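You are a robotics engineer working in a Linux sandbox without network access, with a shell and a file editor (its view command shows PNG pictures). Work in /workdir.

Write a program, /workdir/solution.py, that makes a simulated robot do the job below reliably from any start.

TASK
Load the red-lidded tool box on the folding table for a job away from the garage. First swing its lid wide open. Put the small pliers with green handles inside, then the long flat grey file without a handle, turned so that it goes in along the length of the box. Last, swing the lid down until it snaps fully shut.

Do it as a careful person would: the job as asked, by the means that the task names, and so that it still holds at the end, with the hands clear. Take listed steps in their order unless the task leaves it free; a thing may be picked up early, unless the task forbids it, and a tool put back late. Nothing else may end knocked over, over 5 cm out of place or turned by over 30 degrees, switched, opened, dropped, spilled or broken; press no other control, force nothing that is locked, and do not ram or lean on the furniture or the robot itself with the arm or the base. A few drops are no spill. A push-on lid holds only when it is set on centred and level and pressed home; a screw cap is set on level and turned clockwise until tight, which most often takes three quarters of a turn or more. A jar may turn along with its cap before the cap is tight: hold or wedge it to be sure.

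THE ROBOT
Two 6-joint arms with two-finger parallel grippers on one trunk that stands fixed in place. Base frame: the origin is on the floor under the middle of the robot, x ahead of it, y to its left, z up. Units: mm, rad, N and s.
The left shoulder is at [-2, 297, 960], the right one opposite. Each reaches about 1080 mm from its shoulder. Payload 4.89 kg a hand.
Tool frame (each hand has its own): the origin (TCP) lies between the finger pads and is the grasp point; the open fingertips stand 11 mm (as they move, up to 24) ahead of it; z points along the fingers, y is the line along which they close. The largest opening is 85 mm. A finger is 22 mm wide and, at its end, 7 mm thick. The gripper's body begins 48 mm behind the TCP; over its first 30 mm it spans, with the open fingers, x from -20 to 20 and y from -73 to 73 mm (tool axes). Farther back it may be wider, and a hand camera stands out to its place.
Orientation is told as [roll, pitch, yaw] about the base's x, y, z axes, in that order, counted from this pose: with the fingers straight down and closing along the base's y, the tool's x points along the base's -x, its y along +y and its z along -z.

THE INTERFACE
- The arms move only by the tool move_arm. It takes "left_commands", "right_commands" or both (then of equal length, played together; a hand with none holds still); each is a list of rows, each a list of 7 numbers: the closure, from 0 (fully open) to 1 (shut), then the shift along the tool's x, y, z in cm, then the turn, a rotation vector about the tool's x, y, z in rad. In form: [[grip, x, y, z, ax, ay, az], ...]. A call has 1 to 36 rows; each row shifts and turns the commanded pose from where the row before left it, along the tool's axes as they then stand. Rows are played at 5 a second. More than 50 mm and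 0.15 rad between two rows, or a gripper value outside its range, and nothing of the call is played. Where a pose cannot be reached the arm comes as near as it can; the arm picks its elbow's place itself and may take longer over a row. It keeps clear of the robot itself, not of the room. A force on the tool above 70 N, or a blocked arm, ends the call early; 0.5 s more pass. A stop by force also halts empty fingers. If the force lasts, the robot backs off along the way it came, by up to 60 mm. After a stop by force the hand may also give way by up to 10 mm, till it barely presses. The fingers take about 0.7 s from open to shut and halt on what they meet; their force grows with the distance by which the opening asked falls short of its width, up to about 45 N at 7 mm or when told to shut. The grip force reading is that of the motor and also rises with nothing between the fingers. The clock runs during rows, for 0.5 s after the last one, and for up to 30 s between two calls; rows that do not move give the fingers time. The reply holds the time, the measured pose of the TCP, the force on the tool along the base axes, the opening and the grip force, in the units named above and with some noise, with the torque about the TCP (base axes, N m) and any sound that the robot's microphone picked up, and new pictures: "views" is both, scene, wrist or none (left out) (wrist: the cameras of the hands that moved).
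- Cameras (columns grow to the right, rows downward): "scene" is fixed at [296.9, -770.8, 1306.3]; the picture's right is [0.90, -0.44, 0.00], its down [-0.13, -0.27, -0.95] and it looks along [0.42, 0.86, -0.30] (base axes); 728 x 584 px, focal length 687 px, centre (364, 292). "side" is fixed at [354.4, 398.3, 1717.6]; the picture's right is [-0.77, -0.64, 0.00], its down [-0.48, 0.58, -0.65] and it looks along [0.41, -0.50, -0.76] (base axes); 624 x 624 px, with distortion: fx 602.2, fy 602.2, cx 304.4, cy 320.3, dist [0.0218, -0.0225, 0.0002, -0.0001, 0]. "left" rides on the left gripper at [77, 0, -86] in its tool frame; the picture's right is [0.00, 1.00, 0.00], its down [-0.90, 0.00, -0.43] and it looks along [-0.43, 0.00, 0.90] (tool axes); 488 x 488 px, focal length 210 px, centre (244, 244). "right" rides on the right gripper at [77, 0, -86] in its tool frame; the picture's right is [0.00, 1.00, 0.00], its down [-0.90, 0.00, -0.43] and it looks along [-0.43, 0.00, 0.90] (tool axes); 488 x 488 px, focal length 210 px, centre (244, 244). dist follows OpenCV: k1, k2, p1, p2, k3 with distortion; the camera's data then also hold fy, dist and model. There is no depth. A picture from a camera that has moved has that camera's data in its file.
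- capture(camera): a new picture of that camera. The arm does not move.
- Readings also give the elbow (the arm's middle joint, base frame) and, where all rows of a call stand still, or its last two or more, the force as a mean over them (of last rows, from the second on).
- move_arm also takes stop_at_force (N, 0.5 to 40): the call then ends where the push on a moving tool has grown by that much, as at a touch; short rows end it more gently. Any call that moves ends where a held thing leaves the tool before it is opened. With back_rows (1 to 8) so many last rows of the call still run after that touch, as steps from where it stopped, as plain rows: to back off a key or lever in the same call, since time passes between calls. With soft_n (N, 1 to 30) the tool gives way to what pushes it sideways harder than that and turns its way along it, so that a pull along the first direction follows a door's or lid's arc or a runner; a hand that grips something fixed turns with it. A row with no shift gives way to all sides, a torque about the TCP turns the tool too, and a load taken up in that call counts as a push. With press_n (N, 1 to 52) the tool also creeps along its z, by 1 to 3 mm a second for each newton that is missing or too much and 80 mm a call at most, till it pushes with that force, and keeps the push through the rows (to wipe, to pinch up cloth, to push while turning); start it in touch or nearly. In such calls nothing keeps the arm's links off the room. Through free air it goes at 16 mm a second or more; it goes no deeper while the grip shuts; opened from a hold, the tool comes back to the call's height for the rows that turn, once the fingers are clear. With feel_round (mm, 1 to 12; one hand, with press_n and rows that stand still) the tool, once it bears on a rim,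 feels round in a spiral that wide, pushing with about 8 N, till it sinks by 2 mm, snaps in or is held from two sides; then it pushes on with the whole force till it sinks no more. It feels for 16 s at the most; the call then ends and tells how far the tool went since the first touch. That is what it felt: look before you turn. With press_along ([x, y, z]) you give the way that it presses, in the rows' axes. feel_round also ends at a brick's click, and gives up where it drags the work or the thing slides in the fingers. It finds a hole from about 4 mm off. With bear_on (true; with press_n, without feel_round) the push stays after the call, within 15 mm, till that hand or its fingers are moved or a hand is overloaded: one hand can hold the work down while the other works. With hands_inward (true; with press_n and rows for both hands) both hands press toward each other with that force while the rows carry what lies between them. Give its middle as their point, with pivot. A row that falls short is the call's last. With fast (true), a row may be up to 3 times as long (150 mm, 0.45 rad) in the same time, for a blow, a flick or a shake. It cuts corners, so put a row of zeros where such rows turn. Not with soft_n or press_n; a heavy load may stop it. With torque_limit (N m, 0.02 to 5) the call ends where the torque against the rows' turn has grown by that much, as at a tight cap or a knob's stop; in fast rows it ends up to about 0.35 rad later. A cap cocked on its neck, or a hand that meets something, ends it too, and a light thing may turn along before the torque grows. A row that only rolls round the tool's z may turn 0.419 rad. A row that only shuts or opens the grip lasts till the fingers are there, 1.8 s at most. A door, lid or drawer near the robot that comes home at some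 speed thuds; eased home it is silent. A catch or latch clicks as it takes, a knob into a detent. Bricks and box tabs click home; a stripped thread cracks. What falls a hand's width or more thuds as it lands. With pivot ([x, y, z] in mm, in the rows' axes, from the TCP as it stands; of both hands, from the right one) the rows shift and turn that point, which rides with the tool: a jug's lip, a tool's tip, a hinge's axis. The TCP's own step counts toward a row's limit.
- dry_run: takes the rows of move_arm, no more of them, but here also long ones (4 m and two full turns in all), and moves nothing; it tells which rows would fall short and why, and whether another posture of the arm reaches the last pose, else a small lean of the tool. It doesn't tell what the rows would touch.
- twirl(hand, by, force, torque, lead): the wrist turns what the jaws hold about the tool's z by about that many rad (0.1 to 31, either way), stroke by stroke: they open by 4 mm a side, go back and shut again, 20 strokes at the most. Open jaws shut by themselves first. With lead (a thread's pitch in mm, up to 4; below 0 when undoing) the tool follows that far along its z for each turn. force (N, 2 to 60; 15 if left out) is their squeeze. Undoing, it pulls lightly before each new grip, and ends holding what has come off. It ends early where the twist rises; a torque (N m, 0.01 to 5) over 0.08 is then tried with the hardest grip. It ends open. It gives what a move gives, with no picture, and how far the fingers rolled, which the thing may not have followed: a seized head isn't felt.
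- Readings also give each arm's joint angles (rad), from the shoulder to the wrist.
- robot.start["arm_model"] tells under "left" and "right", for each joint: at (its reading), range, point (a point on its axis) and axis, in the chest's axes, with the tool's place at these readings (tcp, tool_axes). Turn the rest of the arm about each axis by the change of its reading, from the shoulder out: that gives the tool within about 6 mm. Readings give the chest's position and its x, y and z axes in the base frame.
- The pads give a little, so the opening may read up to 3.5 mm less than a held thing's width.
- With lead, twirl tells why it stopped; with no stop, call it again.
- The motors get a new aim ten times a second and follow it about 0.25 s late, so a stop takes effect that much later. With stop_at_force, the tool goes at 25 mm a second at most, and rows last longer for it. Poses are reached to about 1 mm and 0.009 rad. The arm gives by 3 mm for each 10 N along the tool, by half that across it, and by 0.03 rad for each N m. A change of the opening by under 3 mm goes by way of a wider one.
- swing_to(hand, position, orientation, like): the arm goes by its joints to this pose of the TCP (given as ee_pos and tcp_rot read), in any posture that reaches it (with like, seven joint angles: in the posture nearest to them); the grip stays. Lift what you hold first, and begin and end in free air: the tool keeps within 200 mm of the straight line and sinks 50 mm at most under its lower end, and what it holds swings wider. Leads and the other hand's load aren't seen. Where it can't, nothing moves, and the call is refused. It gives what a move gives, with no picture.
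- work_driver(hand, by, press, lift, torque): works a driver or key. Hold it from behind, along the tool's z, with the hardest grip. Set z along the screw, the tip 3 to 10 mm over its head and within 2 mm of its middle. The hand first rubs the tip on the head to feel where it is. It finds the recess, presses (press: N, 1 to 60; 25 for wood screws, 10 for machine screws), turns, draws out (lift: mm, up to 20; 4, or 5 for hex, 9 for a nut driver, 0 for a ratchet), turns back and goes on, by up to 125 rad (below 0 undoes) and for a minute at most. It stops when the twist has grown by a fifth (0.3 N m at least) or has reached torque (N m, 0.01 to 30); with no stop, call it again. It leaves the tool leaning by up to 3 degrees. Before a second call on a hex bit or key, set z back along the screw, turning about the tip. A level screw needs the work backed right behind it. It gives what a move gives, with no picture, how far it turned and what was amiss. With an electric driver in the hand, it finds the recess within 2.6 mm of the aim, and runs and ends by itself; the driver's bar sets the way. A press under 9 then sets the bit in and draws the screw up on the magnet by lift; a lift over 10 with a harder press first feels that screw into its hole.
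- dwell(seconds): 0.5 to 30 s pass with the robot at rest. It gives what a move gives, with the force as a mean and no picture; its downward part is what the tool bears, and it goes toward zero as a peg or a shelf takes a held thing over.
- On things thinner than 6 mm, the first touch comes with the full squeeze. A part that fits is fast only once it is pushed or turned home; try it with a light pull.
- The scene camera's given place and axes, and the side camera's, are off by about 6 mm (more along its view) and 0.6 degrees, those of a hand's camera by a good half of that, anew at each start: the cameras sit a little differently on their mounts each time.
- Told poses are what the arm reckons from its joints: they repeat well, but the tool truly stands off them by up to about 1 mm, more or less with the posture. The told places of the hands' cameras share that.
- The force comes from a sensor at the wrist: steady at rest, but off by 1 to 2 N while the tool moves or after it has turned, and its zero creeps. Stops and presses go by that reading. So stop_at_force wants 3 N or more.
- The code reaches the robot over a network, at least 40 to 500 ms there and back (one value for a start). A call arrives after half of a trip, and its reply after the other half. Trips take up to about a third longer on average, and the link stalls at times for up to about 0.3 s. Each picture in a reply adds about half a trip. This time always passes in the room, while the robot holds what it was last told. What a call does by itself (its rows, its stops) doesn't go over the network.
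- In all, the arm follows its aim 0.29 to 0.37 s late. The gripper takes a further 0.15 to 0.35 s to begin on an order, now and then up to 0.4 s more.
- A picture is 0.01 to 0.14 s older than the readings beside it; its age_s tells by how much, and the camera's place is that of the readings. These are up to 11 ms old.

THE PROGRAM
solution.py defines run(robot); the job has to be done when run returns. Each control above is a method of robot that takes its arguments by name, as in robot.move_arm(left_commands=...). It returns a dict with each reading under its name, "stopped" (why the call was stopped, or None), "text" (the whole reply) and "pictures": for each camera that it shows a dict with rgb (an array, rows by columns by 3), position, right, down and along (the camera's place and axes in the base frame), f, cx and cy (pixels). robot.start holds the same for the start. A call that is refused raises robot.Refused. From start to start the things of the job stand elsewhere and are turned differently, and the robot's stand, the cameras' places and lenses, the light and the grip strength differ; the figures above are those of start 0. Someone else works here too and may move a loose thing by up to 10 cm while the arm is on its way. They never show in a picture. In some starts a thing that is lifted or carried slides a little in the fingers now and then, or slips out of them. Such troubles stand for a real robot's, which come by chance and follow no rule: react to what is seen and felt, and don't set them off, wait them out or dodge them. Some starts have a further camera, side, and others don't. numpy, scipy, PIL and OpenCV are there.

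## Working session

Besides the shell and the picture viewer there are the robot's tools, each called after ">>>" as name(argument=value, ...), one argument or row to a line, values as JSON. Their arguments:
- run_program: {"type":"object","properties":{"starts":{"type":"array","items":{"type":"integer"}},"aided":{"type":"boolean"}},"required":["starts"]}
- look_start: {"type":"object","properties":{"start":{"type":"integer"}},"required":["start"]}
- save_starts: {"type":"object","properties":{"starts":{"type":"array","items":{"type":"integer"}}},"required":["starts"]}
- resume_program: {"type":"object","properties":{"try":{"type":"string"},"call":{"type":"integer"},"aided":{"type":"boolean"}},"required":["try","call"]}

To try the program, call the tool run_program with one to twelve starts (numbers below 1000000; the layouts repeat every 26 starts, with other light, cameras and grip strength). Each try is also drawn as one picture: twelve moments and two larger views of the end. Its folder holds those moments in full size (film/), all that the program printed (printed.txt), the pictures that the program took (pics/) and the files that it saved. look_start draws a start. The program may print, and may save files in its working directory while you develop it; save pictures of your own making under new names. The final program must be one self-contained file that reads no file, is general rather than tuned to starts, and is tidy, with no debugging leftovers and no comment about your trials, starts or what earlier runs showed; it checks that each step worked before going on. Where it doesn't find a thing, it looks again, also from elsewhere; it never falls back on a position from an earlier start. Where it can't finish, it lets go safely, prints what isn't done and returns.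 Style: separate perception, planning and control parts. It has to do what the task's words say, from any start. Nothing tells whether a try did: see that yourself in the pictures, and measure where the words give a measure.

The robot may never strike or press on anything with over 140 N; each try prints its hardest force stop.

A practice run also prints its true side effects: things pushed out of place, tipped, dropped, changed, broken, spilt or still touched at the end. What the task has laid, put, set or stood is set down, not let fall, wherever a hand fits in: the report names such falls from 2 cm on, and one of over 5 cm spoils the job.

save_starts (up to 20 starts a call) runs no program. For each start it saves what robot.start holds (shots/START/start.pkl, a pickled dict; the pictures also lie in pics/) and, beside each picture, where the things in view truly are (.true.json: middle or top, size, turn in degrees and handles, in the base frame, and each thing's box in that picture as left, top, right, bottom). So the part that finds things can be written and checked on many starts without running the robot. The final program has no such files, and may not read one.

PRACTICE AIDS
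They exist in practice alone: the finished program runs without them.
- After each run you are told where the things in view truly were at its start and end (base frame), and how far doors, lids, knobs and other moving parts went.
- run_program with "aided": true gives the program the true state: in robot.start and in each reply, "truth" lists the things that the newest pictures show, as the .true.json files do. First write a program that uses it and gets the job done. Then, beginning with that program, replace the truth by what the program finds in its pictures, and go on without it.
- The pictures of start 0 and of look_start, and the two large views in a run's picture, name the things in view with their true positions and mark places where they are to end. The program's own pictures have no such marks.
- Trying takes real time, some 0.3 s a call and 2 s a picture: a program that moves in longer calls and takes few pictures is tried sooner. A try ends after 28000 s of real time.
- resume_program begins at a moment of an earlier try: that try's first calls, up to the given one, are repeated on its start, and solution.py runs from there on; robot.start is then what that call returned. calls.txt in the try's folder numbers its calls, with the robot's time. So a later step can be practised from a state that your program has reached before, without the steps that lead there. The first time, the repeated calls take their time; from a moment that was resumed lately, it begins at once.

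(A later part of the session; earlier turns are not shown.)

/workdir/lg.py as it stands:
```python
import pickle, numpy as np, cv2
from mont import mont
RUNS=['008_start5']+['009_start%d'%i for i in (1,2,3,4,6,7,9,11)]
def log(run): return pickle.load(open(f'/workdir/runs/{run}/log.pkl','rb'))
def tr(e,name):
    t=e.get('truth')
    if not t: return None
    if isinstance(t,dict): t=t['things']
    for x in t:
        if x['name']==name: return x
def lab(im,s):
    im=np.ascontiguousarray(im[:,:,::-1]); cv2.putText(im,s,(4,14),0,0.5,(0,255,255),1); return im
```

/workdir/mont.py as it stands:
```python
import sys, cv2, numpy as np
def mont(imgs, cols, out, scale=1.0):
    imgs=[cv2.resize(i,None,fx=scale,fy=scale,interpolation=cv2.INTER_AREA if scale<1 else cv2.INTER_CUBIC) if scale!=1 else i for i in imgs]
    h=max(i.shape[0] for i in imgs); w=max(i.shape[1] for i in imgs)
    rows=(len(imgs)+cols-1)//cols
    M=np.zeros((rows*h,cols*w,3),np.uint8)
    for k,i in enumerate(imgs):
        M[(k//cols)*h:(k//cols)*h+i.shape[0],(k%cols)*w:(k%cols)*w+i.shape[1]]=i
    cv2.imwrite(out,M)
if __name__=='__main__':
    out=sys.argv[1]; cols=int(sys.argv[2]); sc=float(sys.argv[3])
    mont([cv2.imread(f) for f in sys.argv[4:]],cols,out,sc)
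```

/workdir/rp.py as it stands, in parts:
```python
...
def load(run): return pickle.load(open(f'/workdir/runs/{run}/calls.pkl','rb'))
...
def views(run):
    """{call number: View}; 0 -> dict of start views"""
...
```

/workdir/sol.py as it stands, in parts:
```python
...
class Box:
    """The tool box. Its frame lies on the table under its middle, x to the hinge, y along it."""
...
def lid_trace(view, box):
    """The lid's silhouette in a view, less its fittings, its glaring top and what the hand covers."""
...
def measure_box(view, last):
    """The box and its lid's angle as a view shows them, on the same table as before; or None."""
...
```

```bash
cd /workdir && grep -v "dry_run\|capture\|BOX\|check_box" runs/012_start41/log.txt | cut -c1-170 | sed -n '14,135p'
```

```text
22 stow/transfer t=50.2 r n=11 p=[650.8, 134.8, 923.4] F=[0.8, -2.3, 7.7] o=22.3  
23 stow/transfer/take/creep t=56.8 r n=15 p=[650.5, 134.9, 787.5] F=[0.1, -0.9, 0.4] o=22.3  
   SEE pliers in=False q=0.86/0.45 (array([669.5, 126.6]), 114) err [3.1 0.9] 0.6
25 stow/transfer/take t=58.8 r n=2 p=[650.1, 134.9, 779.7] F=[0.3, -0.8, -0.2] o=22.3  
26 stow/transfer/take/touch t=61.1 r n=8 p=[650.0, 134.1, 768.2] F=[0.0, 0.8, 0.6] o=22.3 stopped in row 8 (right hand): the force on the tool changed by as much as was a
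27 stow/transfer/take t=62.4 r n=2 p=[650.1, 134.0, 769.2] F=[-0.9, 0.2, -0.4] o=22.3  
28 stow/transfer/take/set_opening t=64.5 r n=4 p=[650.1, 133.9, 769.2] F=[-0.3, -0.1, -0.6] o=12.2  
29 stow/transfer/carry t=66.1 r n=3 p=[650.8, 135.6, 784.2] F=[-1.4, -0.3, -1.7] o=12.2  
30 stow/transfer/carry t=70.7 r n=18 p=[708.2, -107.0, 925.6] F=[-0.2, 0.8, -0.5] o=12.2  
31 stow/transfer/carry/set_opening t=72.8 r n=4 p=[708.1, -107.0, 925.2] F=[-0.3, 0.4, 0.4] o=20.9  ['heard: thud']
32 stow/transfer/set_opening t=74.5 r n=4 p=[708.1, -107.0, 925.2] F=[-0.4, 0.4, 0.3] o=20.9  
33 stow/transfer t=75.9 r n=2 p=[708.1, -107.0, 925.2] F=[-0.4, 0.3, 0.4] o=20.9  
37 stow/search/look_from t=84.6 r n=8 p=[743.2, -104.8, 939.2] F=[-0.4, 0.5, -3.6] o=85.3  
   SEE pliers in=True q=0.86/0.6 (array([ 693. , -123.7]), 91) err [2.3 1.6] -3.4
39 stow/drag_clear t=89.1 r n=6 p=[710.3, -108.9, 924.8] F=[-0.4, -0.4, -1.6] o=29.9  
40 stow/drag_clear/creep t=95.4 r n=14 p=[717.8, -107.7, 795.8] F=[0.3, 0.9, 0.7] o=29.9  
41 stow/drag_clear/touch t=97.8 r n=7 p=[710.0, -107.7, 781.3] F=[1.9, 0.1, 2.6] o=29.9  
42 stow/drag_clear t=100.1 r n=7 p=[709.1, -107.4, 922.6] F=[0.7, -0.9, -0.6] o=29.9  
44 stow/search/look_from t=102.6 r n=6 p=[745.2, -121.9, 939.5] F=[-0.9, 0.7, -2.1] o=85.3  
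   SEE pliers in=True q=0.82/0.6 (array([ 693.8, -124. ]), 91) err [ 1.9 -0.5] -3.0
46 stow/drag_clear t=106.8 r n=6 p=[710.7, -107.8, 924.1] F=[0.4, 0.0, -0.3] o=29.9  
47 stow/drag_clear/creep t=113.2 r n=14 p=[717.7, -108.9, 795.1] F=[-0.5, -0.1, -0.7] o=29.9  
48 stow/drag_clear/touch t=115.3 r n=6 p=[710.9, -108.5, 781.6] F=[1.5, -0.8, 3.2] o=30.2  
49 stow/drag_clear t=117.7 r n=7 p=[710.8, -108.7, 923.1] F=[0.1, 0.8, 0.2] o=29.9  
51 stow/search/look_from t=120.1 r n=6 p=[745.3, -121.4, 939.5] F=[-0.4, 1.4, -1.3] o=85.3  
   SEE pliers in=True q=0.82/0.6 (array([ 692.5, -123.2]), 91) err [2.6 1.1] -3.4
53 stow/drag_clear t=124.7 r n=6 p=[709.6, -108.0, 923.8] F=[1.4, 0.3, 0.5] o=29.5  
54 stow/drag_clear/creep t=130.9 r n=14 p=[714.9, -108.1, 796.5] F=[-1.2, -0.1, 0.3] o=29.5  
55 stow/drag_clear/touch t=133.3 r n=6 p=[709.4, -107.3, 781.6] F=[0.5, -0.9, 0.6] o=29.5 stopped in row 6 (right hand): the force on the tool changed by as much as was a
56 stow/drag_clear/drag t=135.7 r n=7 p=[725.2, -119.9, 781.6] F=[-0.8, 0.5, 6.9] o=29.9  
57 stow/drag_clear t=138.0 r n=7 p=[725.0, -120.1, 920.9] F=[0.8, -0.1, -0.6] o=29.5  
59 stow/search/look_from t=140.5 r n=6 p=[744.8, -134.2, 940.8] F=[0.3, 0.7, -2.9] o=85.0  
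   SEE pliers in=True q=0.87/0.6 (array([ 707.6, -134.5]), 91) err [2.4 0.7] -3.1
63 stow/transfer t=146.3 r n=14 p=[729.6, -118.5, 923.6] F=[0.1, 0.5, -5.7] o=22.0  
64 stow/transfer/take/creep t=152.7 r n=14 p=[731.8, -120.4, 794.3] F=[0.0, 0.9, 0.2] o=22.0  
   SEE pliers in=True q=0.99/0.45 (array([ 708.2, -135.5]), 92) err [ 1.4 -0.6] -2.2
66 stow/transfer/take t=154.6 r n=2 p=[731.9, -119.3, 786.7] F=[0.3, -0.5, 1.1] o=22.0  
67 stow/transfer/take/touch t=157.2 r n=8 p=[730.0, -118.7, 769.8] F=[-0.5, 0.4, 0.4] o=22.0 stopped in row 8 (right hand): the force on the tool changed by as much as wa
68 stow/transfer/take t=158.5 r n=2 p=[730.2, -118.9, 770.6] F=[-0.1, 0.1, -1.2] o=22.0  
69 stow/transfer/take/set_opening t=160.6 r n=4 p=[730.2, -118.9, 770.6] F=[-0.2, 0.0, -0.8] o=13.3  
70 stow/transfer/carry/carry t=162.4 r n=4 p=[728.6, -119.2, 790.8] F=[-0.2, 0.3, -3.1] o=13.3  
71 stow/transfer/carry/carry t=165.1 r n=9 p=[731.1, -119.0, 924.4] F=[-0.8, 0.5, -2.4] o=13.0  
72 stow/transfer/carry/carry/set_down t=171.4 r n=14 p=[730.3, -118.9, 790.8] F=[0.3, 0.0, -0.9] o=13.0  
73 stow/transfer/carry/carry/set_down/touch t=174.1 r n=9 p=[730.8, -119.1, 770.9] F=[0.2, 0.4, -0.1] o=13.0 stopped in row 9 (right hand): the force on the tool changed 
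74 stow/transfer/set_opening t=176.4 r n=4 p=[730.8, -119.1, 770.9] F=[-0.4, 0.1, -0.1] o=21.2  
75 stow/transfer t=178.9 r n=8 p=[730.2, -118.9, 923.3] F=[-0.9, 0.5, -0.7] o=21.2  
77 stow/search/look_from t=183.1 r n=14 p=[745.0, -133.6, 940.2] F=[0.5, -0.3, 2.1] o=85.0  
   SEE pliers in=True q=0.88/0.45 (array([ 710. , -134.8]), 91) err [ 3.  -0.4] -3.7
80 stow/search/look_from t=186.4 r n=7 p=[609.8, 35.9, 1005.2] F=[-0.4, -0.8, 2.8] o=85.0  
   SEE file in=False q=0.73/0.6 (array([630.4,  35.4]), 92) err [-1.4  0.4] 1.8
84 stow/transfer t=193.1 r n=14 p=[629.9, 63.5, 923.1] F=[1.1, -1.7, 7.2] o=38.5  
85 stow/transfer/take/creep t=199.7 r n=15 p=[629.0, 63.8, 785.9] F=[-0.1, 0.2, 0.6] o=38.5  
   SEE file in=False q=0.83/0.45 (array([631.2,  34.9]), 90) err [-0.9  1.2] 0.3
87 stow/transfer/take t=202.3 r n=2 p=[631.2, 63.2, 778.1] F=[-0.3, -0.2, 0.7] o=38.5  
88 stow/transfer/take/touch t=204.7 r n=8 p=[631.6, 63.2, 762.5] F=[-0.1, 1.2, 0.5] o=38.9 stopped in row 8 (right hand): the force on the tool changed by as much as was 
89 stow/transfer/take t=206.1 r n=2 p=[631.6, 62.9, 763.4] F=[0.9, 1.1, -0.8] o=38.5  
90 stow/transfer/take/set_opening t=208.2 r n=4 p=[631.2, 62.9, 763.8] F=[0.5, 0.7, -0.7] o=24.5  
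91 stow/transfer/carry t=209.9 r n=4 p=[629.7, 63.5, 783.0] F=[0.1, 0.9, -2.5] o=24.5  
92 stow/transfer/carry t=214.5 r n=18 p=[691.6, -138.4, 923.6] F=[0.4, 1.9, -2.5] o=24.5  
93 stow/transfer/carry/set_opening t=216.4 r n=4 p=[691.5, -138.3, 923.3] F=[-0.4, 1.3, -1.5] o=33.8  ['heard: thud']
94 stow/transfer/set_opening t=218.2 r n=4 p=[691.5, -138.3, 923.4] F=[0.0, 0.7, -1.5] o=33.8  
95 stow/transfer t=219.5 r n=2 p=[691.5, -138.3, 923.4] F=[-0.5, 0.8, -1.0] o=33.8  
99 stow/search/look_from t=227.9 r n=8 p=[744.4, -135.0, 939.7] F=[-0.3, 1.9, -4.9] o=85.0  
   SEE file in=True q=0.83/0.6 (array([ 688.2, -162.2]), 98) err [-2.   0.9] 0.4
101 stow/drag_clear t=232.7 r n=6 p=[694.2, -162.4, 923.8] F=[0.1, 1.7, -2.7] o=50.0  
102 stow/drag_clear/creep t=239.3 r n=15 p=[699.8, -161.2, 786.4] F=[0.6, -0.1, -0.7] o=50.0  
103 stow/drag_clear/touch t=241.0 r n=7 p=[697.2, -162.0, 781.7] F=[-0.3, -0.3, 0.0] o=50.0 stopped in row 5 (right hand): the force on the tool changed by as much as was
104 stow/drag_clear/drag t=245.0 r n=15 p=[753.0, -158.7, 775.3] F=[-3.6, -0.8, 7.6] o=50.4  
105 stow/drag_clear t=247.3 r n=7 p=[753.3, -159.5, 921.0] F=[-0.5, 0.0, 0.7] o=50.0  
107 stow/search/look_from t=249.7 r n=6 p=[746.6, -159.3, 940.3] F=[-0.1, 0.3, -1.4] o=85.0  
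   SEE file in=True q=0.86/0.6 (array([ 685.6, -163.7]), 96) err [-1.4  0.3] 0.0
109 stow/drag_clear t=254.5 r n=5 p=[691.0, -164.3, 923.4] F=[0.2, 0.4, 0.2] o=50.0  
110 stow/drag_clear/creep t=261.1 r n=15 p=[696.6, -163.5, 785.6] F=[-0.8, 0.3, -0.5] o=50.0  
111 stow/drag_clear/touch t=263.4 r n=6 p=[691.3, -163.4, 771.7] F=[0.1, -0.7, 2.4] o=50.0 stopped in row 6 (right hand): the force on the tool changed by as much as was 
112 stow/drag_clear/drag t=267.4 r n=15 p=[746.1, -162.0, 771.3] F=[-1.9, 0.6, 7.4] o=50.4  
113 stow/drag_clear t=269.9 r n=8 p=[746.5, -162.4, 921.0] F=[0.2, 0.1, 0.3] o=50.0  
115 stow/search/look_from t=272.2 r n=5 p=[746.1, -161.1, 939.9] F=[-0.4, 0.5, -0.6] o=85.0  
   SEE file in=True q=0.67/0.6 (array([ 736.7, -162.1]), 101) err [-2.2  0.9] 0.1
119 stow/transfer t=278.1 r n=12 p=[736.9, -162.3, 923.5] F=[0.5, -0.2, 3.1] o=38.2  
120 stow/transfer/take/creep t=284.6 r n=15 p=[737.1, -162.3, 792.0] F=[-0.3, -0.2, -0.1] o=38.2  
   SEE file in=True q=0.60/0.45 (array([ 737.8, -163.5]), 99) err [-0.7  1.7] -1.7
122 stow/transfer/take t=287.1 r n=2 p=[737.1, -162.3, 783.6] F=[-0.7, -0.5, 0.2] o=38.2  
123 stow/transfer/take/touch t=288.9 r n=8 p=[737.2, -162.0, 778.3] F=[-0.4, 0.2, 1.5] o=38.2 stopped in row 5 (right hand): the force on the tool changed by as much as w
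124 stow/transfer/take t=290.3 r n=2 p=[737.3, -162.0, 779.2] F=[1.4, -0.2, -0.2] o=38.2  
125 stow/transfer/take/set_opening t=292.4 r n=4 p=[737.3, -162.0, 779.3] F=[0.9, 0.1, 0.0] o=0.0  
126 stow/transfer/set_opening t=294.8 r n=4 p=[737.3, -162.0, 779.3] F=[1.2, 0.1, -0.2] o=33.8  
127 stow/transfer t=297.1 r n=7 p=[737.6, -162.0, 924.1] F=[0.7, 0.3, -0.2] o=33.8  
131 stow/search/look_from t=305.2 r n=8 p=[746.5, -162.5, 938.7] F=[0.5, 1.4, -4.1] o=85.3  
   SEE file in=True q=0.63/0.6 (array([ 736.4, -163.2]), 101) err [-1.2  0.4] 0.1
135 stow/transfer t=311.6 r n=15 p=[736.6, -163.4, 924.1] F=[-1.0, 1.8, -7.9] o=38.2  
136 stow/transfer/take/creep t=318.1 r n=15 p=[736.7, -163.8, 791.1] F=[0.1, -0.1, 0.1] o=38.2  
   SEE file in=True q=0.62/0.45 (array([ 734.8, -163.5]), 101) err [-1.2 -1.2] -0.2
138 stow/transfer/take t=320.7 r n=2 p=[734.7, -163.1, 783.3] F=[-0.1, 0.6, 0.6] o=38.2  
139 stow/transfer/take/touch t=322.5 r n=8 p=[735.4, -163.0, 778.2] F=[0.3, -1.3, -0.3] o=38.2 stopped in row 5 (right hand): the force on the tool changed by as much as 
140 stow/transfer/take t=323.8 r n=2 p=[735.1, -164.2, 779.4] F=[0.1, -1.1, -1.3] o=38.2  
141 stow/transfer/take/set_opening t=326.2 r n=4 p=[735.2, -164.2, 779.5] F=[0.8, -0.9, 0.3] o=0.0  
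142 stow/transfer/set_opening t=328.5 r n=4 p=[735.2, -164.2, 779.5] F=[0.3, -0.5, 0.2] o=33.8  
143 stow/transfer t=330.9 r n=7 p=[734.5, -163.4, 924.2] F=[0.6, -0.1, -0.8] o=33.8  
147 stow/search/look_from t=339.5 r n=8 p=[744.3, -163.8, 938.6] F=[0.1, -1.8, 4.2] o=85.3  
   SEE file in=True q=0.61/0.6 (array([ 736.4, -163.2]), 101) err [-1.2  0.4] 0.1
151 stow/transfer t=345.3 r n=12 p=[740.4, -176.9, 925.0] F=[0.8, -2.7, 7.6] o=38.5  
152 stow/transfer/take/creep t=351.7 r n=15 p=[739.2, -176.4, 791.8] F=[0.6, 0.5, -0.5] o=38.5  
   SEE file in=True q=0.57/0.45 (array([ 738.5, -163.4]), 99) err [-0.6  2.4] -2.0
154 stow/transfer/take t=354.4 r n=2 p=[740.3, -177.0, 783.6] F=[-1.1, 0.2, -0.9] o=38.5  
155 stow/transfer/take/touch t=356.3 r n=8 p=[741.6, -177.2, 775.6] F=[0.5, 0.0, 2.2] o=38.5 stopped in row 6 (right hand): the force on the tool changed by as much as wa
156 stow/transfer/take t=357.7 r n=2 p=[740.7, -176.8, 776.8] F=[1.4, -0.2, 0.1] o=38.5  
157 stow/transfer/take/set_opening t=360.0 r n=4 p=[740.7, -176.8, 776.8] F=[0.3, 0.0, -0.3] o=0.0  
158 stow/transfer/set_opening t=362.4 r n=4 p=[740.7, -176.8, 777.2] F=[1.2, -0.3, 0.9] o=33.8  
159 stow/transfer t=364.7 r n=7 p=[740.8, -177.7, 923.7] F=[0.8, -0.3, -0.2] o=33.8  
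163 stow/search/look_from t=372.9 r n=8 p=[745.9, -163.5, 939.2] F=[0.1, 0.4, -3.1] o=85.3  
   SEE file in=True q=0.62/0.6 (array([ 735.9, -162.8]), 100) err [-1.7 -0. ] -0.8
167 stow/transfer t=379.9 r n=15 p=[738.3, -176.9, 923.9] F=[0.5, 2.3, -7.7] o=38.2  
168 stow/transfer/take/creep t=386.4 r n=15 p=[738.2, -176.7, 790.7] F=[-1.3, -0.9, -0.8] o=38.2  
   SEE file in=True q=0.71/0.45 (array([ 734.1, -163.1]), 101) err [-1.7 -1.8] -0.2
170 stow/transfer/take t=389.3 r n=2 p=[736.7, -177.3, 783.4] F=[-0.4, -0.6, 0.0] o=38.2  
171 stow/transfer/take/touch t=391.4 r n=8 p=[737.7, -176.5, 774.9] F=[-1.0, -0.2, 1.1] o=38.2 stopped in row 6 (right hand): the force on the tool changed by as much as 
172 stow/transfer/take t=392.7 r n=2 p=[736.5, -175.9, 776.4] F=[0.0, 0.6, 0.0] o=38.2  
173 stow/transfer/take/set_opening t=395.1 r n=4 p=[737.5, -176.2, 776.6] F=[-0.2, -0.2, -0.6] o=0.0  
174 stow/transfer/set_opening t=397.4 r n=4 p=[737.5, -176.2, 776.7] F=[-0.3, -0.1, -0.5] o=33.8  
175 stow/transfer t=399.8 r n=7 p=[736.7, -177.1, 922.7] F=[-0.6, 0.3, -1.4] o=33.8  
179 stow/search/look_from t=408.6 r n=8 p=[746.9, -161.9, 939.5] F=[0.1, -1.4, 3.9] o=85.3  
   SEE file in=True q=0.64/0.6 (array([ 735.9, -163.3]), 100) err [-1.2 -0.1] -0.5
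```

```bash
cd /workdir && grep -v "dry_run\|capture\|BOX\|check_box" runs/012_start43/log.txt | cut -c1-150 | sed -n '24,175p'
```

```text
32 stow/transfer/carry/set_opening t=71.2 l n=4 p=[738.3, -46.5, 923.3] F=[-1.0, 1.0, -0.8] o=21.6  ['heard: thud']
33 stow/transfer/set_opening t=72.8 l n=4 p=[738.3, -46.5, 923.2] F=[-0.6, 0.6, -0.6] o=21.6  
34 stow/transfer t=74.0 l n=2 p=[738.3, -46.5, 923.3] F=[-0.7, 0.9, -0.5] o=21.6  
39 stow/search/look_from t=84.5 r n=8 p=[793.0, -46.1, 939.9] F=[-0.7, 0.5, 1.6] o=85.1  
   SEE pliers in=True q=0.90/0.6 (array([747.7, -62.3]), 79) err [3.  2.6] -0.6
43 stow/transfer t=89.0 r n=13 p=[771.0, -36.8, 923.0] F=[1.6, 0.1, 2.3] o=21.6  
44 stow/transfer/take/creep t=95.2 r n=14 p=[775.8, -37.0, 794.1] F=[-0.7, 0.0, 0.4] o=21.6  
   SEE pliers in=True q=0.99/0.45 (array([748.1, -64.9]), 79) err [0.6 2. ] -0.8
46 stow/transfer/take t=96.7 r n=2 p=[774.7, -37.7, 786.4] F=[-0.3, -0.1, 0.3] o=21.6  
47 stow/transfer/take/touch t=99.0 r n=8 p=[772.7, -36.5, 770.1] F=[-0.1, -0.7, 0.6] o=21.6 stopped in row 8 (right hand): the force on the tool chang
48 stow/transfer/take t=100.2 r n=2 p=[772.9, -36.5, 770.8] F=[0.1, -0.1, -0.4] o=21.6  
49 stow/transfer/take/set_opening t=102.2 r n=4 p=[773.0, -36.5, 771.0] F=[0.2, -0.4, 0.4] o=12.8  
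50 stow/transfer/carry/carry t=103.8 r n=4 p=[771.3, -37.1, 789.4] F=[-0.2, 0.4, -1.7] o=12.8  
51 stow/transfer/carry/carry t=106.5 r n=10 p=[777.7, -32.8, 923.3] F=[-0.1, 0.1, -1.5] o=12.8  
52 stow/transfer/carry/carry/set_down t=112.6 r n=14 p=[777.7, -31.5, 790.9] F=[-0.3, 0.0, -0.5] o=12.8  
53 stow/transfer/carry/carry/set_down/touch t=115.0 r n=9 p=[777.9, -31.5, 771.2] F=[0.2, -0.1, -0.1] o=12.8 stopped in row 9 (right hand): the force 
54 stow/transfer/set_opening t=116.8 r n=4 p=[777.9, -31.5, 771.2] F=[0.0, 0.0, -0.3] o=21.6  
55 stow/transfer t=119.2 r n=8 p=[777.5, -31.6, 923.3] F=[-0.2, -0.1, -0.9] o=22.0  
57 stow/search/look_from t=123.0 r n=15 p=[791.1, -61.6, 939.4] F=[-1.6, 1.5, -0.7] o=84.8  
   SEE pliers in=True q=0.91/0.45 (array([760.5, -61.1]), 90) err [2.6 0.5] -0.5
60 stow/search/look_from t=125.7 r n=7 p=[612.9, 84.1, 1004.6] F=[-1.4, 1.0, -0.9] o=84.8  
   SEE file in=False q=0.87/0.6 (array([632.8,  84.1]), 79) err [ 0.7 -1.4] -0.8
62 stow/drag_clear t=129.2 r n=4 p=[612.1, 88.2, 922.9] F=[-1.5, 1.3, -0.4] o=50.0  
63 stow/drag_clear/creep t=136.0 r n=16 p=[637.6, 83.6, 780.0] F=[0.3, 0.3, -0.1] o=50.0  
64 stow/drag_clear/touch t=138.2 r n=6 p=[639.6, 83.1, 766.8] F=[-0.3, -0.7, 1.3] o=50.0 stopped in row 6 (right hand): the force on the tool changed 
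65 stow/drag_clear/drag t=139.7 r n=4 p=[634.2, 89.8, 766.7] F=[2.2, -2.6, 7.9] o=50.4  
66 stow/drag_clear t=142.1 r n=8 p=[605.7, 95.8, 919.4] F=[-0.1, -0.4, -0.4] o=50.0  
68 stow/search/look_from t=143.8 r n=4 p=[605.4, 91.2, 1003.5] F=[0.5, -0.2, -0.1] o=84.8  
   SEE file in=False q=0.83/0.6 (array([626.6,  90.6]), 79) err [ 1.5 -2.5] -1.1
72 stow/transfer t=149.0 r n=12 p=[626.5, 90.5, 923.2] F=[1.7, -1.7, 0.4] o=38.0  
73 stow/transfer/take/creep t=155.4 r n=15 p=[626.7, 90.3, 785.6] F=[0.1, 0.3, 0.2] o=38.0  
   SEE file in=False q=0.83/0.45 (array([627.7,  92.9]), 80) err [-1.  -1.9] -0.5
75 stow/transfer/take t=157.3 r n=2 p=[627.8, 90.1, 778.2] F=[-0.1, 0.3, 0.2] o=38.0  
76 stow/transfer/take/touch t=159.5 r n=8 p=[627.0, 90.5, 762.6] F=[-0.8, 0.3, 1.5] o=38.0 stopped in row 8 (right hand): the force on the tool change
77 stow/transfer/take t=160.7 r n=2 p=[627.0, 90.3, 764.2] F=[-0.4, 0.1, -0.4] o=38.0  
78 stow/transfer/take/set_opening t=162.7 r n=4 p=[627.0, 90.3, 764.4] F=[-1.2, -0.4, 0.5] o=24.5  
79 stow/transfer/carry t=164.3 r n=4 p=[626.7, 90.4, 781.4] F=[0.3, -0.2, -1.9] o=24.5  
80 stow/transfer/carry t=168.4 r n=17 p=[754.8, -94.2, 923.0] F=[0.0, 0.0, -1.7] o=24.5  
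81 stow/transfer/carry/set_opening t=170.5 r n=4 p=[754.9, -94.4, 923.1] F=[-0.2, -0.3, 0.3] o=33.1  ['heard: thud']
82 stow/transfer/set_opening t=172.1 r n=4 p=[754.9, -94.4, 923.1] F=[-0.3, 0.2, 0.3] o=33.1  
83 stow/transfer t=173.3 r n=2 p=[754.9, -94.4, 923.1] F=[0.1, -0.4, 0.6] o=33.1  
87 stow/search/look_from t=180.9 r n=8 p=[790.9, -94.1, 938.7] F=[-1.6, 1.0, -0.4] o=85.1  
   SEE file in=True q=0.82/0.6 (array([734.6, -95.4]), 96) err [-1.7  0.4] 0.3
89 stow/drag_clear t=184.8 r n=5 p=[740.5, -95.4, 923.9] F=[-0.7, 1.7, 0.2] o=50.0  
90 stow/drag_clear/creep t=191.4 r n=15 p=[745.8, -94.9, 784.4] F=[-0.6, 0.4, 0.0] o=50.0  
91 stow/drag_clear/touch t=193.0 r n=6 p=[744.5, -94.7, 781.2] F=[0.5, -0.2, 0.7] o=50.4 stopped in row 4 (right hand): the force on the tool changed 
92 stow/drag_clear/drag t=196.8 r n=15 p=[799.8, -94.3, 779.2] F=[-2.6, -1.1, 7.1] o=50.4  
93 stow/drag_clear t=198.6 r n=7 p=[798.1, -94.7, 871.5] F=[0.3, 0.0, -0.4] o=50.0  
94 stow/drag_clear t=199.6 r n=4 p=[796.4, -94.5, 879.7] F=[-0.1, -0.4, -0.5] o=50.0  
98 stow/search/look_from t=205.6 r n=8 p=[792.1, -95.5, 938.8] F=[0.3, -0.8, -1.0] o=85.1  
   SEE file in=True q=0.88/0.6 (array([734.3, -96.9]), 96) err [-1.2  0. ] 0.0
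100 stow/drag_clear t=209.9 r n=5 p=[739.6, -96.8, 923.5] F=[-0.2, -0.3, -0.1] o=50.0  
101 stow/drag_clear/creep t=216.4 r n=15 p=[745.6, -96.1, 785.5] F=[-0.4, 0.1, 0.3] o=50.0  
102 stow/drag_clear/touch t=218.7 r n=7 p=[740.6, -97.0, 771.9] F=[0.3, 0.1, -0.1] o=50.4 stopped in row 7 (right hand): the force on the tool changed
103 stow/drag_clear/drag t=223.3 r n=19 p=[794.0, -141.0, 771.7] F=[-3.3, 2.0, 7.5] o=51.1  
104 stow/drag_clear t=225.7 r n=8 p=[794.1, -141.8, 919.2] F=[0.1, -0.4, -0.7] o=50.0  
106 stow/search/look_from t=227.6 r n=5 p=[792.6, -140.7, 939.8] F=[-0.2, 0.1, -1.4] o=85.1  
   SEE file in=True q=0.57/0.6 (array([ 717.7, -293.4]), 1) err [145.1 -85.3] 84.6
   SEE file in=False q=0.15/0.6 (array([ 709.2, -359.3]), 129) err [ 209.8 -100.7] 32.7
109 stow/search/look_from t=232.8 r n=9 p=[645.4, 97.1, 1003.8] F=[-0.5, -0.6, -1.4] o=85.1  
   SEE file in=True q=0.69/0.6 (array([ 788.5, -139.9]), 93) err [-0.1  1.1] -3.0
112 stow/search/look_from t=236.8 r n=9 p=[791.5, -139.8, 938.5] F=[-0.3, -0.6, -1.1] o=85.1  
   SEE file in=True q=0.56/0.6 (array([ 721.7, -291.7]), 0) err [143.9 -81.1] 83.7
   SEE file in=False q=0.14/0.6 (array([ 607.4, -251.9]), 109) err [  92.3 -190.7] 12.6
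115 stow/search/look_from t=241.5 r n=6 p=[607.1, -124.2, 1004.2] F=[-0.2, -0.9, -1.3] o=85.1  
   SEE file in=True q=0.38/0.6 (array([ 879.5, -163.9]), 91) err [33.3 89.1] -5.4
   SEE file in=False q=0.24/0.6 (array([ 599.1, -292.4]), 2) err [ 131.8 -203.2] 86.4
118 stow/search/look_from t=246.7 r n=7 p=[649.5, -343.3, 1004.2] F=[-0.3, -0.3, -1.6] o=85.1  
   SEE file in=True q=0.37/0.6 (array([ 790.7, -141.8]), 93) err [2.  3.1] -2.7
   SEE file in=False q=0.26/0.6 (array([ 591.1, -386.8]), 177) err [ 224.7 -221. ] 81.3
120 stow/search/use/park t=252.3 r n=11 p=[378.5, -379.9, 1250.2] F=[0.3, -0.8, -1.4] o=85.1  
122 stow/search/look_from t=255.7 l n=13 p=[723.1, 257.5, 1003.4] F=[0.4, -2.1, -1.2] o=85.1  
   SEE file in=True q=0.55/0.6 (array([ 786.9, -133.7]), 98) err [-6.4  0.1] 2.4
   SEE file in=False q=0.29/0.6 (array([580.4, 512.5]), 94) err [-670.7 -137.7] -1.5
124 stow/search/use/park t=261.5 l n=12 p=[380.4, 378.0, 1251.2] F=[1.1, -2.4, -1.8] o=85.1  
126 stow/search/look_from t=265.6 r n=16 p=[793.2, -123.6, 938.7] F=[-0.3, -0.9, -1.1] o=85.1  
   SEE file in=True q=0.62/0.6 (array([ 783.7, -141.5]), 96) err [ 0.9 -3.8] -0.3
130 stow/transfer t=270.7 r n=13 p=[785.4, -155.6, 922.6] F=[-2.1, 0.9, -0.9] o=38.0  
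131 stow/transfer/take/creep t=277.0 r n=15 p=[786.1, -155.5, 791.4] F=[-0.2, -0.6, 0.0] o=37.6  
   SEE file in=True q=0.44/0.45 (array([ 786.9, -140.6]), 96) err [ 0.4 -0.5] 0.3
133 stow/transfer/set_opening t=279.7 r n=4 p=[786.0, -155.5, 791.4] F=[0.3, -0.4, 0.1] o=33.7  
134 stow/transfer t=281.9 r n=7 p=[785.2, -155.1, 923.3] F=[0.0, -0.1, -1.0] o=34.0  
138 stow/search/look_from t=289.3 r n=8 p=[792.3, -141.3, 938.7] F=[1.4, -1.5, -0.1] o=85.1  
   SEE file in=True q=0.60/0.6 (array([ 724.7, -291.9]), 0) err [144.4 -78.2] 84.0
   SEE file in=False q=0.17/0.6 (array([ 661.5, -308.5]), 101) err [ 154.3 -142.8] 5.4
141 stow/search/look_from t=294.8 r n=9 p=[645.1, 97.7, 1003.2] F=[2.1, -1.5, 0.0] o=85.1  
   SEE file in=True q=0.58/0.6 (array([ 790.7, -183.9]), 94) err [43.8 -1.3] -1.5
   SEE file in=False q=0.16/0.6 (array([553.4, -87.6]), 69) err [ -76.7 -227.2] -26.7
144 stow/search/look_from t=299.8 r n=7 p=[607.9, -124.6, 1004.3] F=[1.3, -1.3, 0.3] o=85.1  
   SEE file in=True q=0.32/0.6 (array([ 879. , -126.2]), 93) err [-4.3 92.6] -3.3
   SEE file in=False q=0.22/0.6 (array([ 600.6, -292.6]), 3) err [ 132.1 -201.7] 86.7
147 stow/search/look_from t=304.4 r n=7 p=[650.5, -342.3, 1004.4] F=[1.3, -1.3, 0.0] o=85.1  
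   SEE file in=True q=0.32/0.6 (array([ 879.1, -328.9]), 88) err [197.3  71.5] -7.5
   SEE file in=False q=0.23/0.6 (array([ 620.4, -610.9]), 102) err [ 450.7 -215.3] 6.3
149 stow/search/use/park t=309.7 r n=11 p=[380.8, -380.1, 1250.5] F=[1.6, -1.3, -0.3] o=85.1  
151 stow/search/look_from t=313.0 l n=12 p=[722.5, 258.9, 1002.9] F=[0.9, -2.4, -1.7] o=85.1  
   SEE file in=True q=0.52/0.6 (array([ 785.4, -124.4]), 99) err [-15.9  -0.3] 3.3
   SEE file in=False q=0.28/0.6 (array([590.1,  44.2]), 88) err [-204. -177.] -7.8
153 stow/search/use/park t=318.6 l n=12 p=[379.8, 379.5, 1249.5] F=[1.1, -1.8, -1.9] o=85.1  
155 stow/search/look_from t=322.7 r n=16 p=[792.3, -119.3, 940.6] F=[1.0, -1.3, -0.5] o=85.1  
   SEE file in=True q=0.62/0.6 (array([ 783.2, -141. ]), 96) err [ 0.4 -4.2] -0.3
159 stow/transfer t=328.2 r n=14 p=[785.0, -155.5, 924.3] F=[3.2, -2.3, -0.3] o=38.3  
160 stow/transfer/take/creep t=334.5 r n=15 p=[785.0, -155.6, 791.1] F=[-0.1, -0.6, 0.3] o=38.3  
   SEE file in=True q=0.59/0.45 (array([ 785.8, -141.2]), 95) err [ 0.9 -1.7] -0.6
162 stow/transfer/take t=336.6 r n=2 p=[787.5, -154.8, 782.9] F=[-0.1, -0.2, 0.2] o=38.3  
163 stow/transfer/take/touch t=338.7 r n=8 p=[787.2, -154.7, 771.3] F=[0.4, 0.0, 1.9] o=38.3 stopped in row 7 (right hand): the force on the tool chan
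164 stow/transfer/take t=339.9 r n=2 p=[786.3, -154.3, 772.6] F=[0.3, -0.4, 0.9] o=38.3  
165 stow/transfer/take/set_opening t=342.1 r n=4 p=[786.7, -154.5, 772.3] F=[0.8, -0.4, 0.5] o=0.0  
166 stow/transfer/set_opening t=344.2 r n=4 p=[786.7, -154.5, 772.3] F=[-0.1, 0.0, 0.4] o=34.0  
167 stow/transfer t=346.6 r n=8 p=[786.9, -154.7, 922.4] F=[0.6, -0.2, -0.1] o=34.0  
171 stow/search/look_from t=354.2 r n=8 p=[791.5, -141.5, 938.3] F=[-1.6, 1.3, -0.3] o=85.1  
   SEE file in=True q=0.59/0.6 (array([ 822.7, -292.1]), 1) err [154.5  22.5] 85.6
   SEE file in=False q=0.15/0.6 (array([ 670. , -326.9]), 132) err [ 175.9 -132.6] 36.7
174 stow/search/look_from t=359.7 r n=9 p=[645.0, 96.7, 1003.5] F=[-1.2, 0.4, -0.1] o=85.1  
   SEE file in=True q=0.54/0.6 (array([ 802.8, -340.9]), 94) err [201.4  -1.6] -0.5
   SEE file in=False q=0.32/0.6 (array([908.3, 207. ]), 162) err [-335.1  151.3] 66.7
177 stow/search/look_from t=364.7 r n=7 p=[607.0, -123.1, 1004.6] F=[-1.1, 1.2, 0.1] o=85.1  
   SEE file in=True q=0.34/0.6 (array([876. , -81.2]), 88) err [-50.9  94. ] -6.8
   SEE file in=False q=0.18/0.6 (array([ 529.1, -233.9]), 69) err [  71. -265.] -26.0
180 stow/search/look_from t=369.5 r n=7 p=[650.0, -342.7, 1003.4] F=[-1.8, 1.0, -1.0] o=85.1  
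   SEE file in=True q=0.38/0.6 (array([ 790.2, -141.3]), 93) err [1.5 3.3] -2.0
   SEE file in=False q=0.18/0.6 (array([575. ,   2.8]), 94) err [-160.8 -198.5] -1.4
182 stow/search/use/park t=375.4 r n=11 p=[379.8, -380.4, 1249.5] F=[-1.6, 0.6, -0.2] o=85.1  
184 stow/search/look_from t=378.8 l n=12 p=[723.0, 257.3, 1003.8] F=[0.3, -1.8, -1.3] o=85.1  
   SEE file in=True q=0.50/0.6 (array([ 785.9, -135.8]), 98) err [-4.3 -0.5] 2.5
   SEE file in=False q=0.32/0.6 (array([580.5, 511.5]), 94) err [-667.1 -148.8] -0.8
186 stow/search/use/park t=384.4 l n=12 p=[379.0, 380.6, 1249.1] F=[0.1, -2.2, -2.1] o=85.1  
188 stow/search/look_from t=388.6 r n=16 p=[791.8, -120.2, 939.3] F=[-1.3, 0.5, -0.2] o=85.1  
   SEE file in=True q=0.46/0.6 (array([ 821.7, -292.2]), 0) err [154.6  21.5] 85.0
   SEE file in=False q=0.13/0.6 (array([ 562.8, -296.7]), 3) err [ 136.5 -236.8] 88.0
193 stow/search/look_from t=396.4 r n=8 p=[792.1, -140.7, 938.8] F=[-1.7, 1.2, 0.0] o=85.1  
   SEE file in=True q=0.55/0.6 (array([ 821.2, -290.5]), 1) err [152.9  21.1] 85.9
   SEE file in=False q=0.14/0.6 (array([ 679.7, -337. ]), 132) err [ 186.8 -123.9] 36.7
196 stow/search/look_from t=401.5 r n=9 p=[645.3, 97.2, 1004.6] F=[-1.4, 1.3, 0.0] o=85.1  
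   SEE file in=True q=0.60/0.6 (array([ 802.4, -340.5]), 94) err [201.   -1.9] -0.5
   SEE file in=False q=0.32/0.6 (array([900.7, 207.8]), 161) err [-336.6  143.7] 66.1
199 stow/search/look_from t=406.2 r n=7 p=[608.4, -123.9, 1004.4] F=[-1.7, 1.2, -0.6] o=85.1  
   SEE file in=True q=0.34/0.6 (array([873.9, -89.5]), 86) err [-42.8  91.2] -9.5
   SEE file in=False q=0.24/0.6 (array([ 584. , -292.1]), 2) err [ 133.7 -215.3] 86.8
202 stow/search/look_from t=411.0 r n=7 p=[649.2, -343.0, 1003.8] F=[-1.2, 0.8, 0.0] o=85.1  
   SEE file in=True q=0.31/0.6 (array([ 879.7, -304.9]), 88) err [172.3  78.2] -6.5
   SEE file in=False q=0.26/0.6 (array([ 648.3, -393.4]), 52) err [ 240.3 -160. ] -42.5
204 stow/search/use/park t=416.6 r n=11 p=[380.6, -379.0, 1250.3] F=[-1.7, 0.8, -0.5] o=85.1  
206 stow/search/look_from t=419.9 l n=12 p=[722.9, 256.3, 1003.6] F=[-0.7, -2.1, -2.1] o=85.1  
   SEE file in=True q=0.53/0.6 (array([ 786.4, -134.8]), 98) err [-5.3  0.1] 3.1
   SEE file in=False q=0.30/0.6 (array([590.2,  42.4]), 88) err [-198.9 -179.9] -7.4
208 stow/search/use/park t=425.1 l n=12 p=[381.1, 380.6, 1251.3] F=[0.5, -1.4, -2.9] o=85.1  
210 stow/search/look_from t=429.2 r n=16 p=[791.8, -122.8, 938.6] F=[-1.7, 1.0, -0.3] o=85.1  
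   SEE file in=True q=0.50/0.6 (array([ 821.2, -291.4]), 0) err [153.7  21.1] 85.0
   SEE file in=False q=0.11/0.6 (array([ 640.2, -368.9]), 99) err [ 215.2 -166. ] 4.0
215 stow/search/look_from t=436.7 r n=8 p=[792.1, -141.1, 939.0] F=[-1.3, 1.2, 0.3] o=85.1  
   SEE file in=True q=0.62/0.6 (array([ 787.9, -139.6]), 97) err [-0.4  1.1] 2.2
```

```bash
cd /workdir && cat > t13.py <<'EOF'
from rp import *
ims=[]
for run in ('012_start49','012_start34'):
    V=views(run); s,c=load(run)
    tr=c[8][2]['truth']; T={t['name']:t for t in tr}
    b,l=T['tool box'],T['tool box lid']
    tb=Box((b['centre'][0]+l['pivot'][0]-105.5)/2,(b['centre'][1]+l['pivot'][1])/2,740,b['yaw']+90,0)
    v=V[9]; m=measure_box(v,tb); print(run,m.numbers-tb.numbers,v.mount.error*[1,1,1,1e3,1e3,1e3])
    im=cv2.resize(v.picture['rgb'][60:300,:,:3],None,fx=3,fy=3,interpolation=cv2.INTER_CUBIC)
    for bb,col in ((m,(0,255,0)),(tb,(0,128,255))):
        for p in (lid_trace(v,bb).locate(bb.numbers)-(0,60)+.5)*3-.5: cv2.circle(im,(int(round(p[0])),int(round(p[1]))),1,col,-1)
    ims.append(lab(im,run))
mont(ims,1,'v/a.png')
EOF
python3 t13.py
```

```text
012_start49 [ 0.6  3.4 -0.  -1.2 -0.1] [ 1.1 -2.2 -2.2  0.5  0.9  2.2]
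012_start34 [ 4.4  3.8 -0.   0.8  0.2] [ 1.1 -0.3  0.2 -0.2  0.6 -0.1]
```

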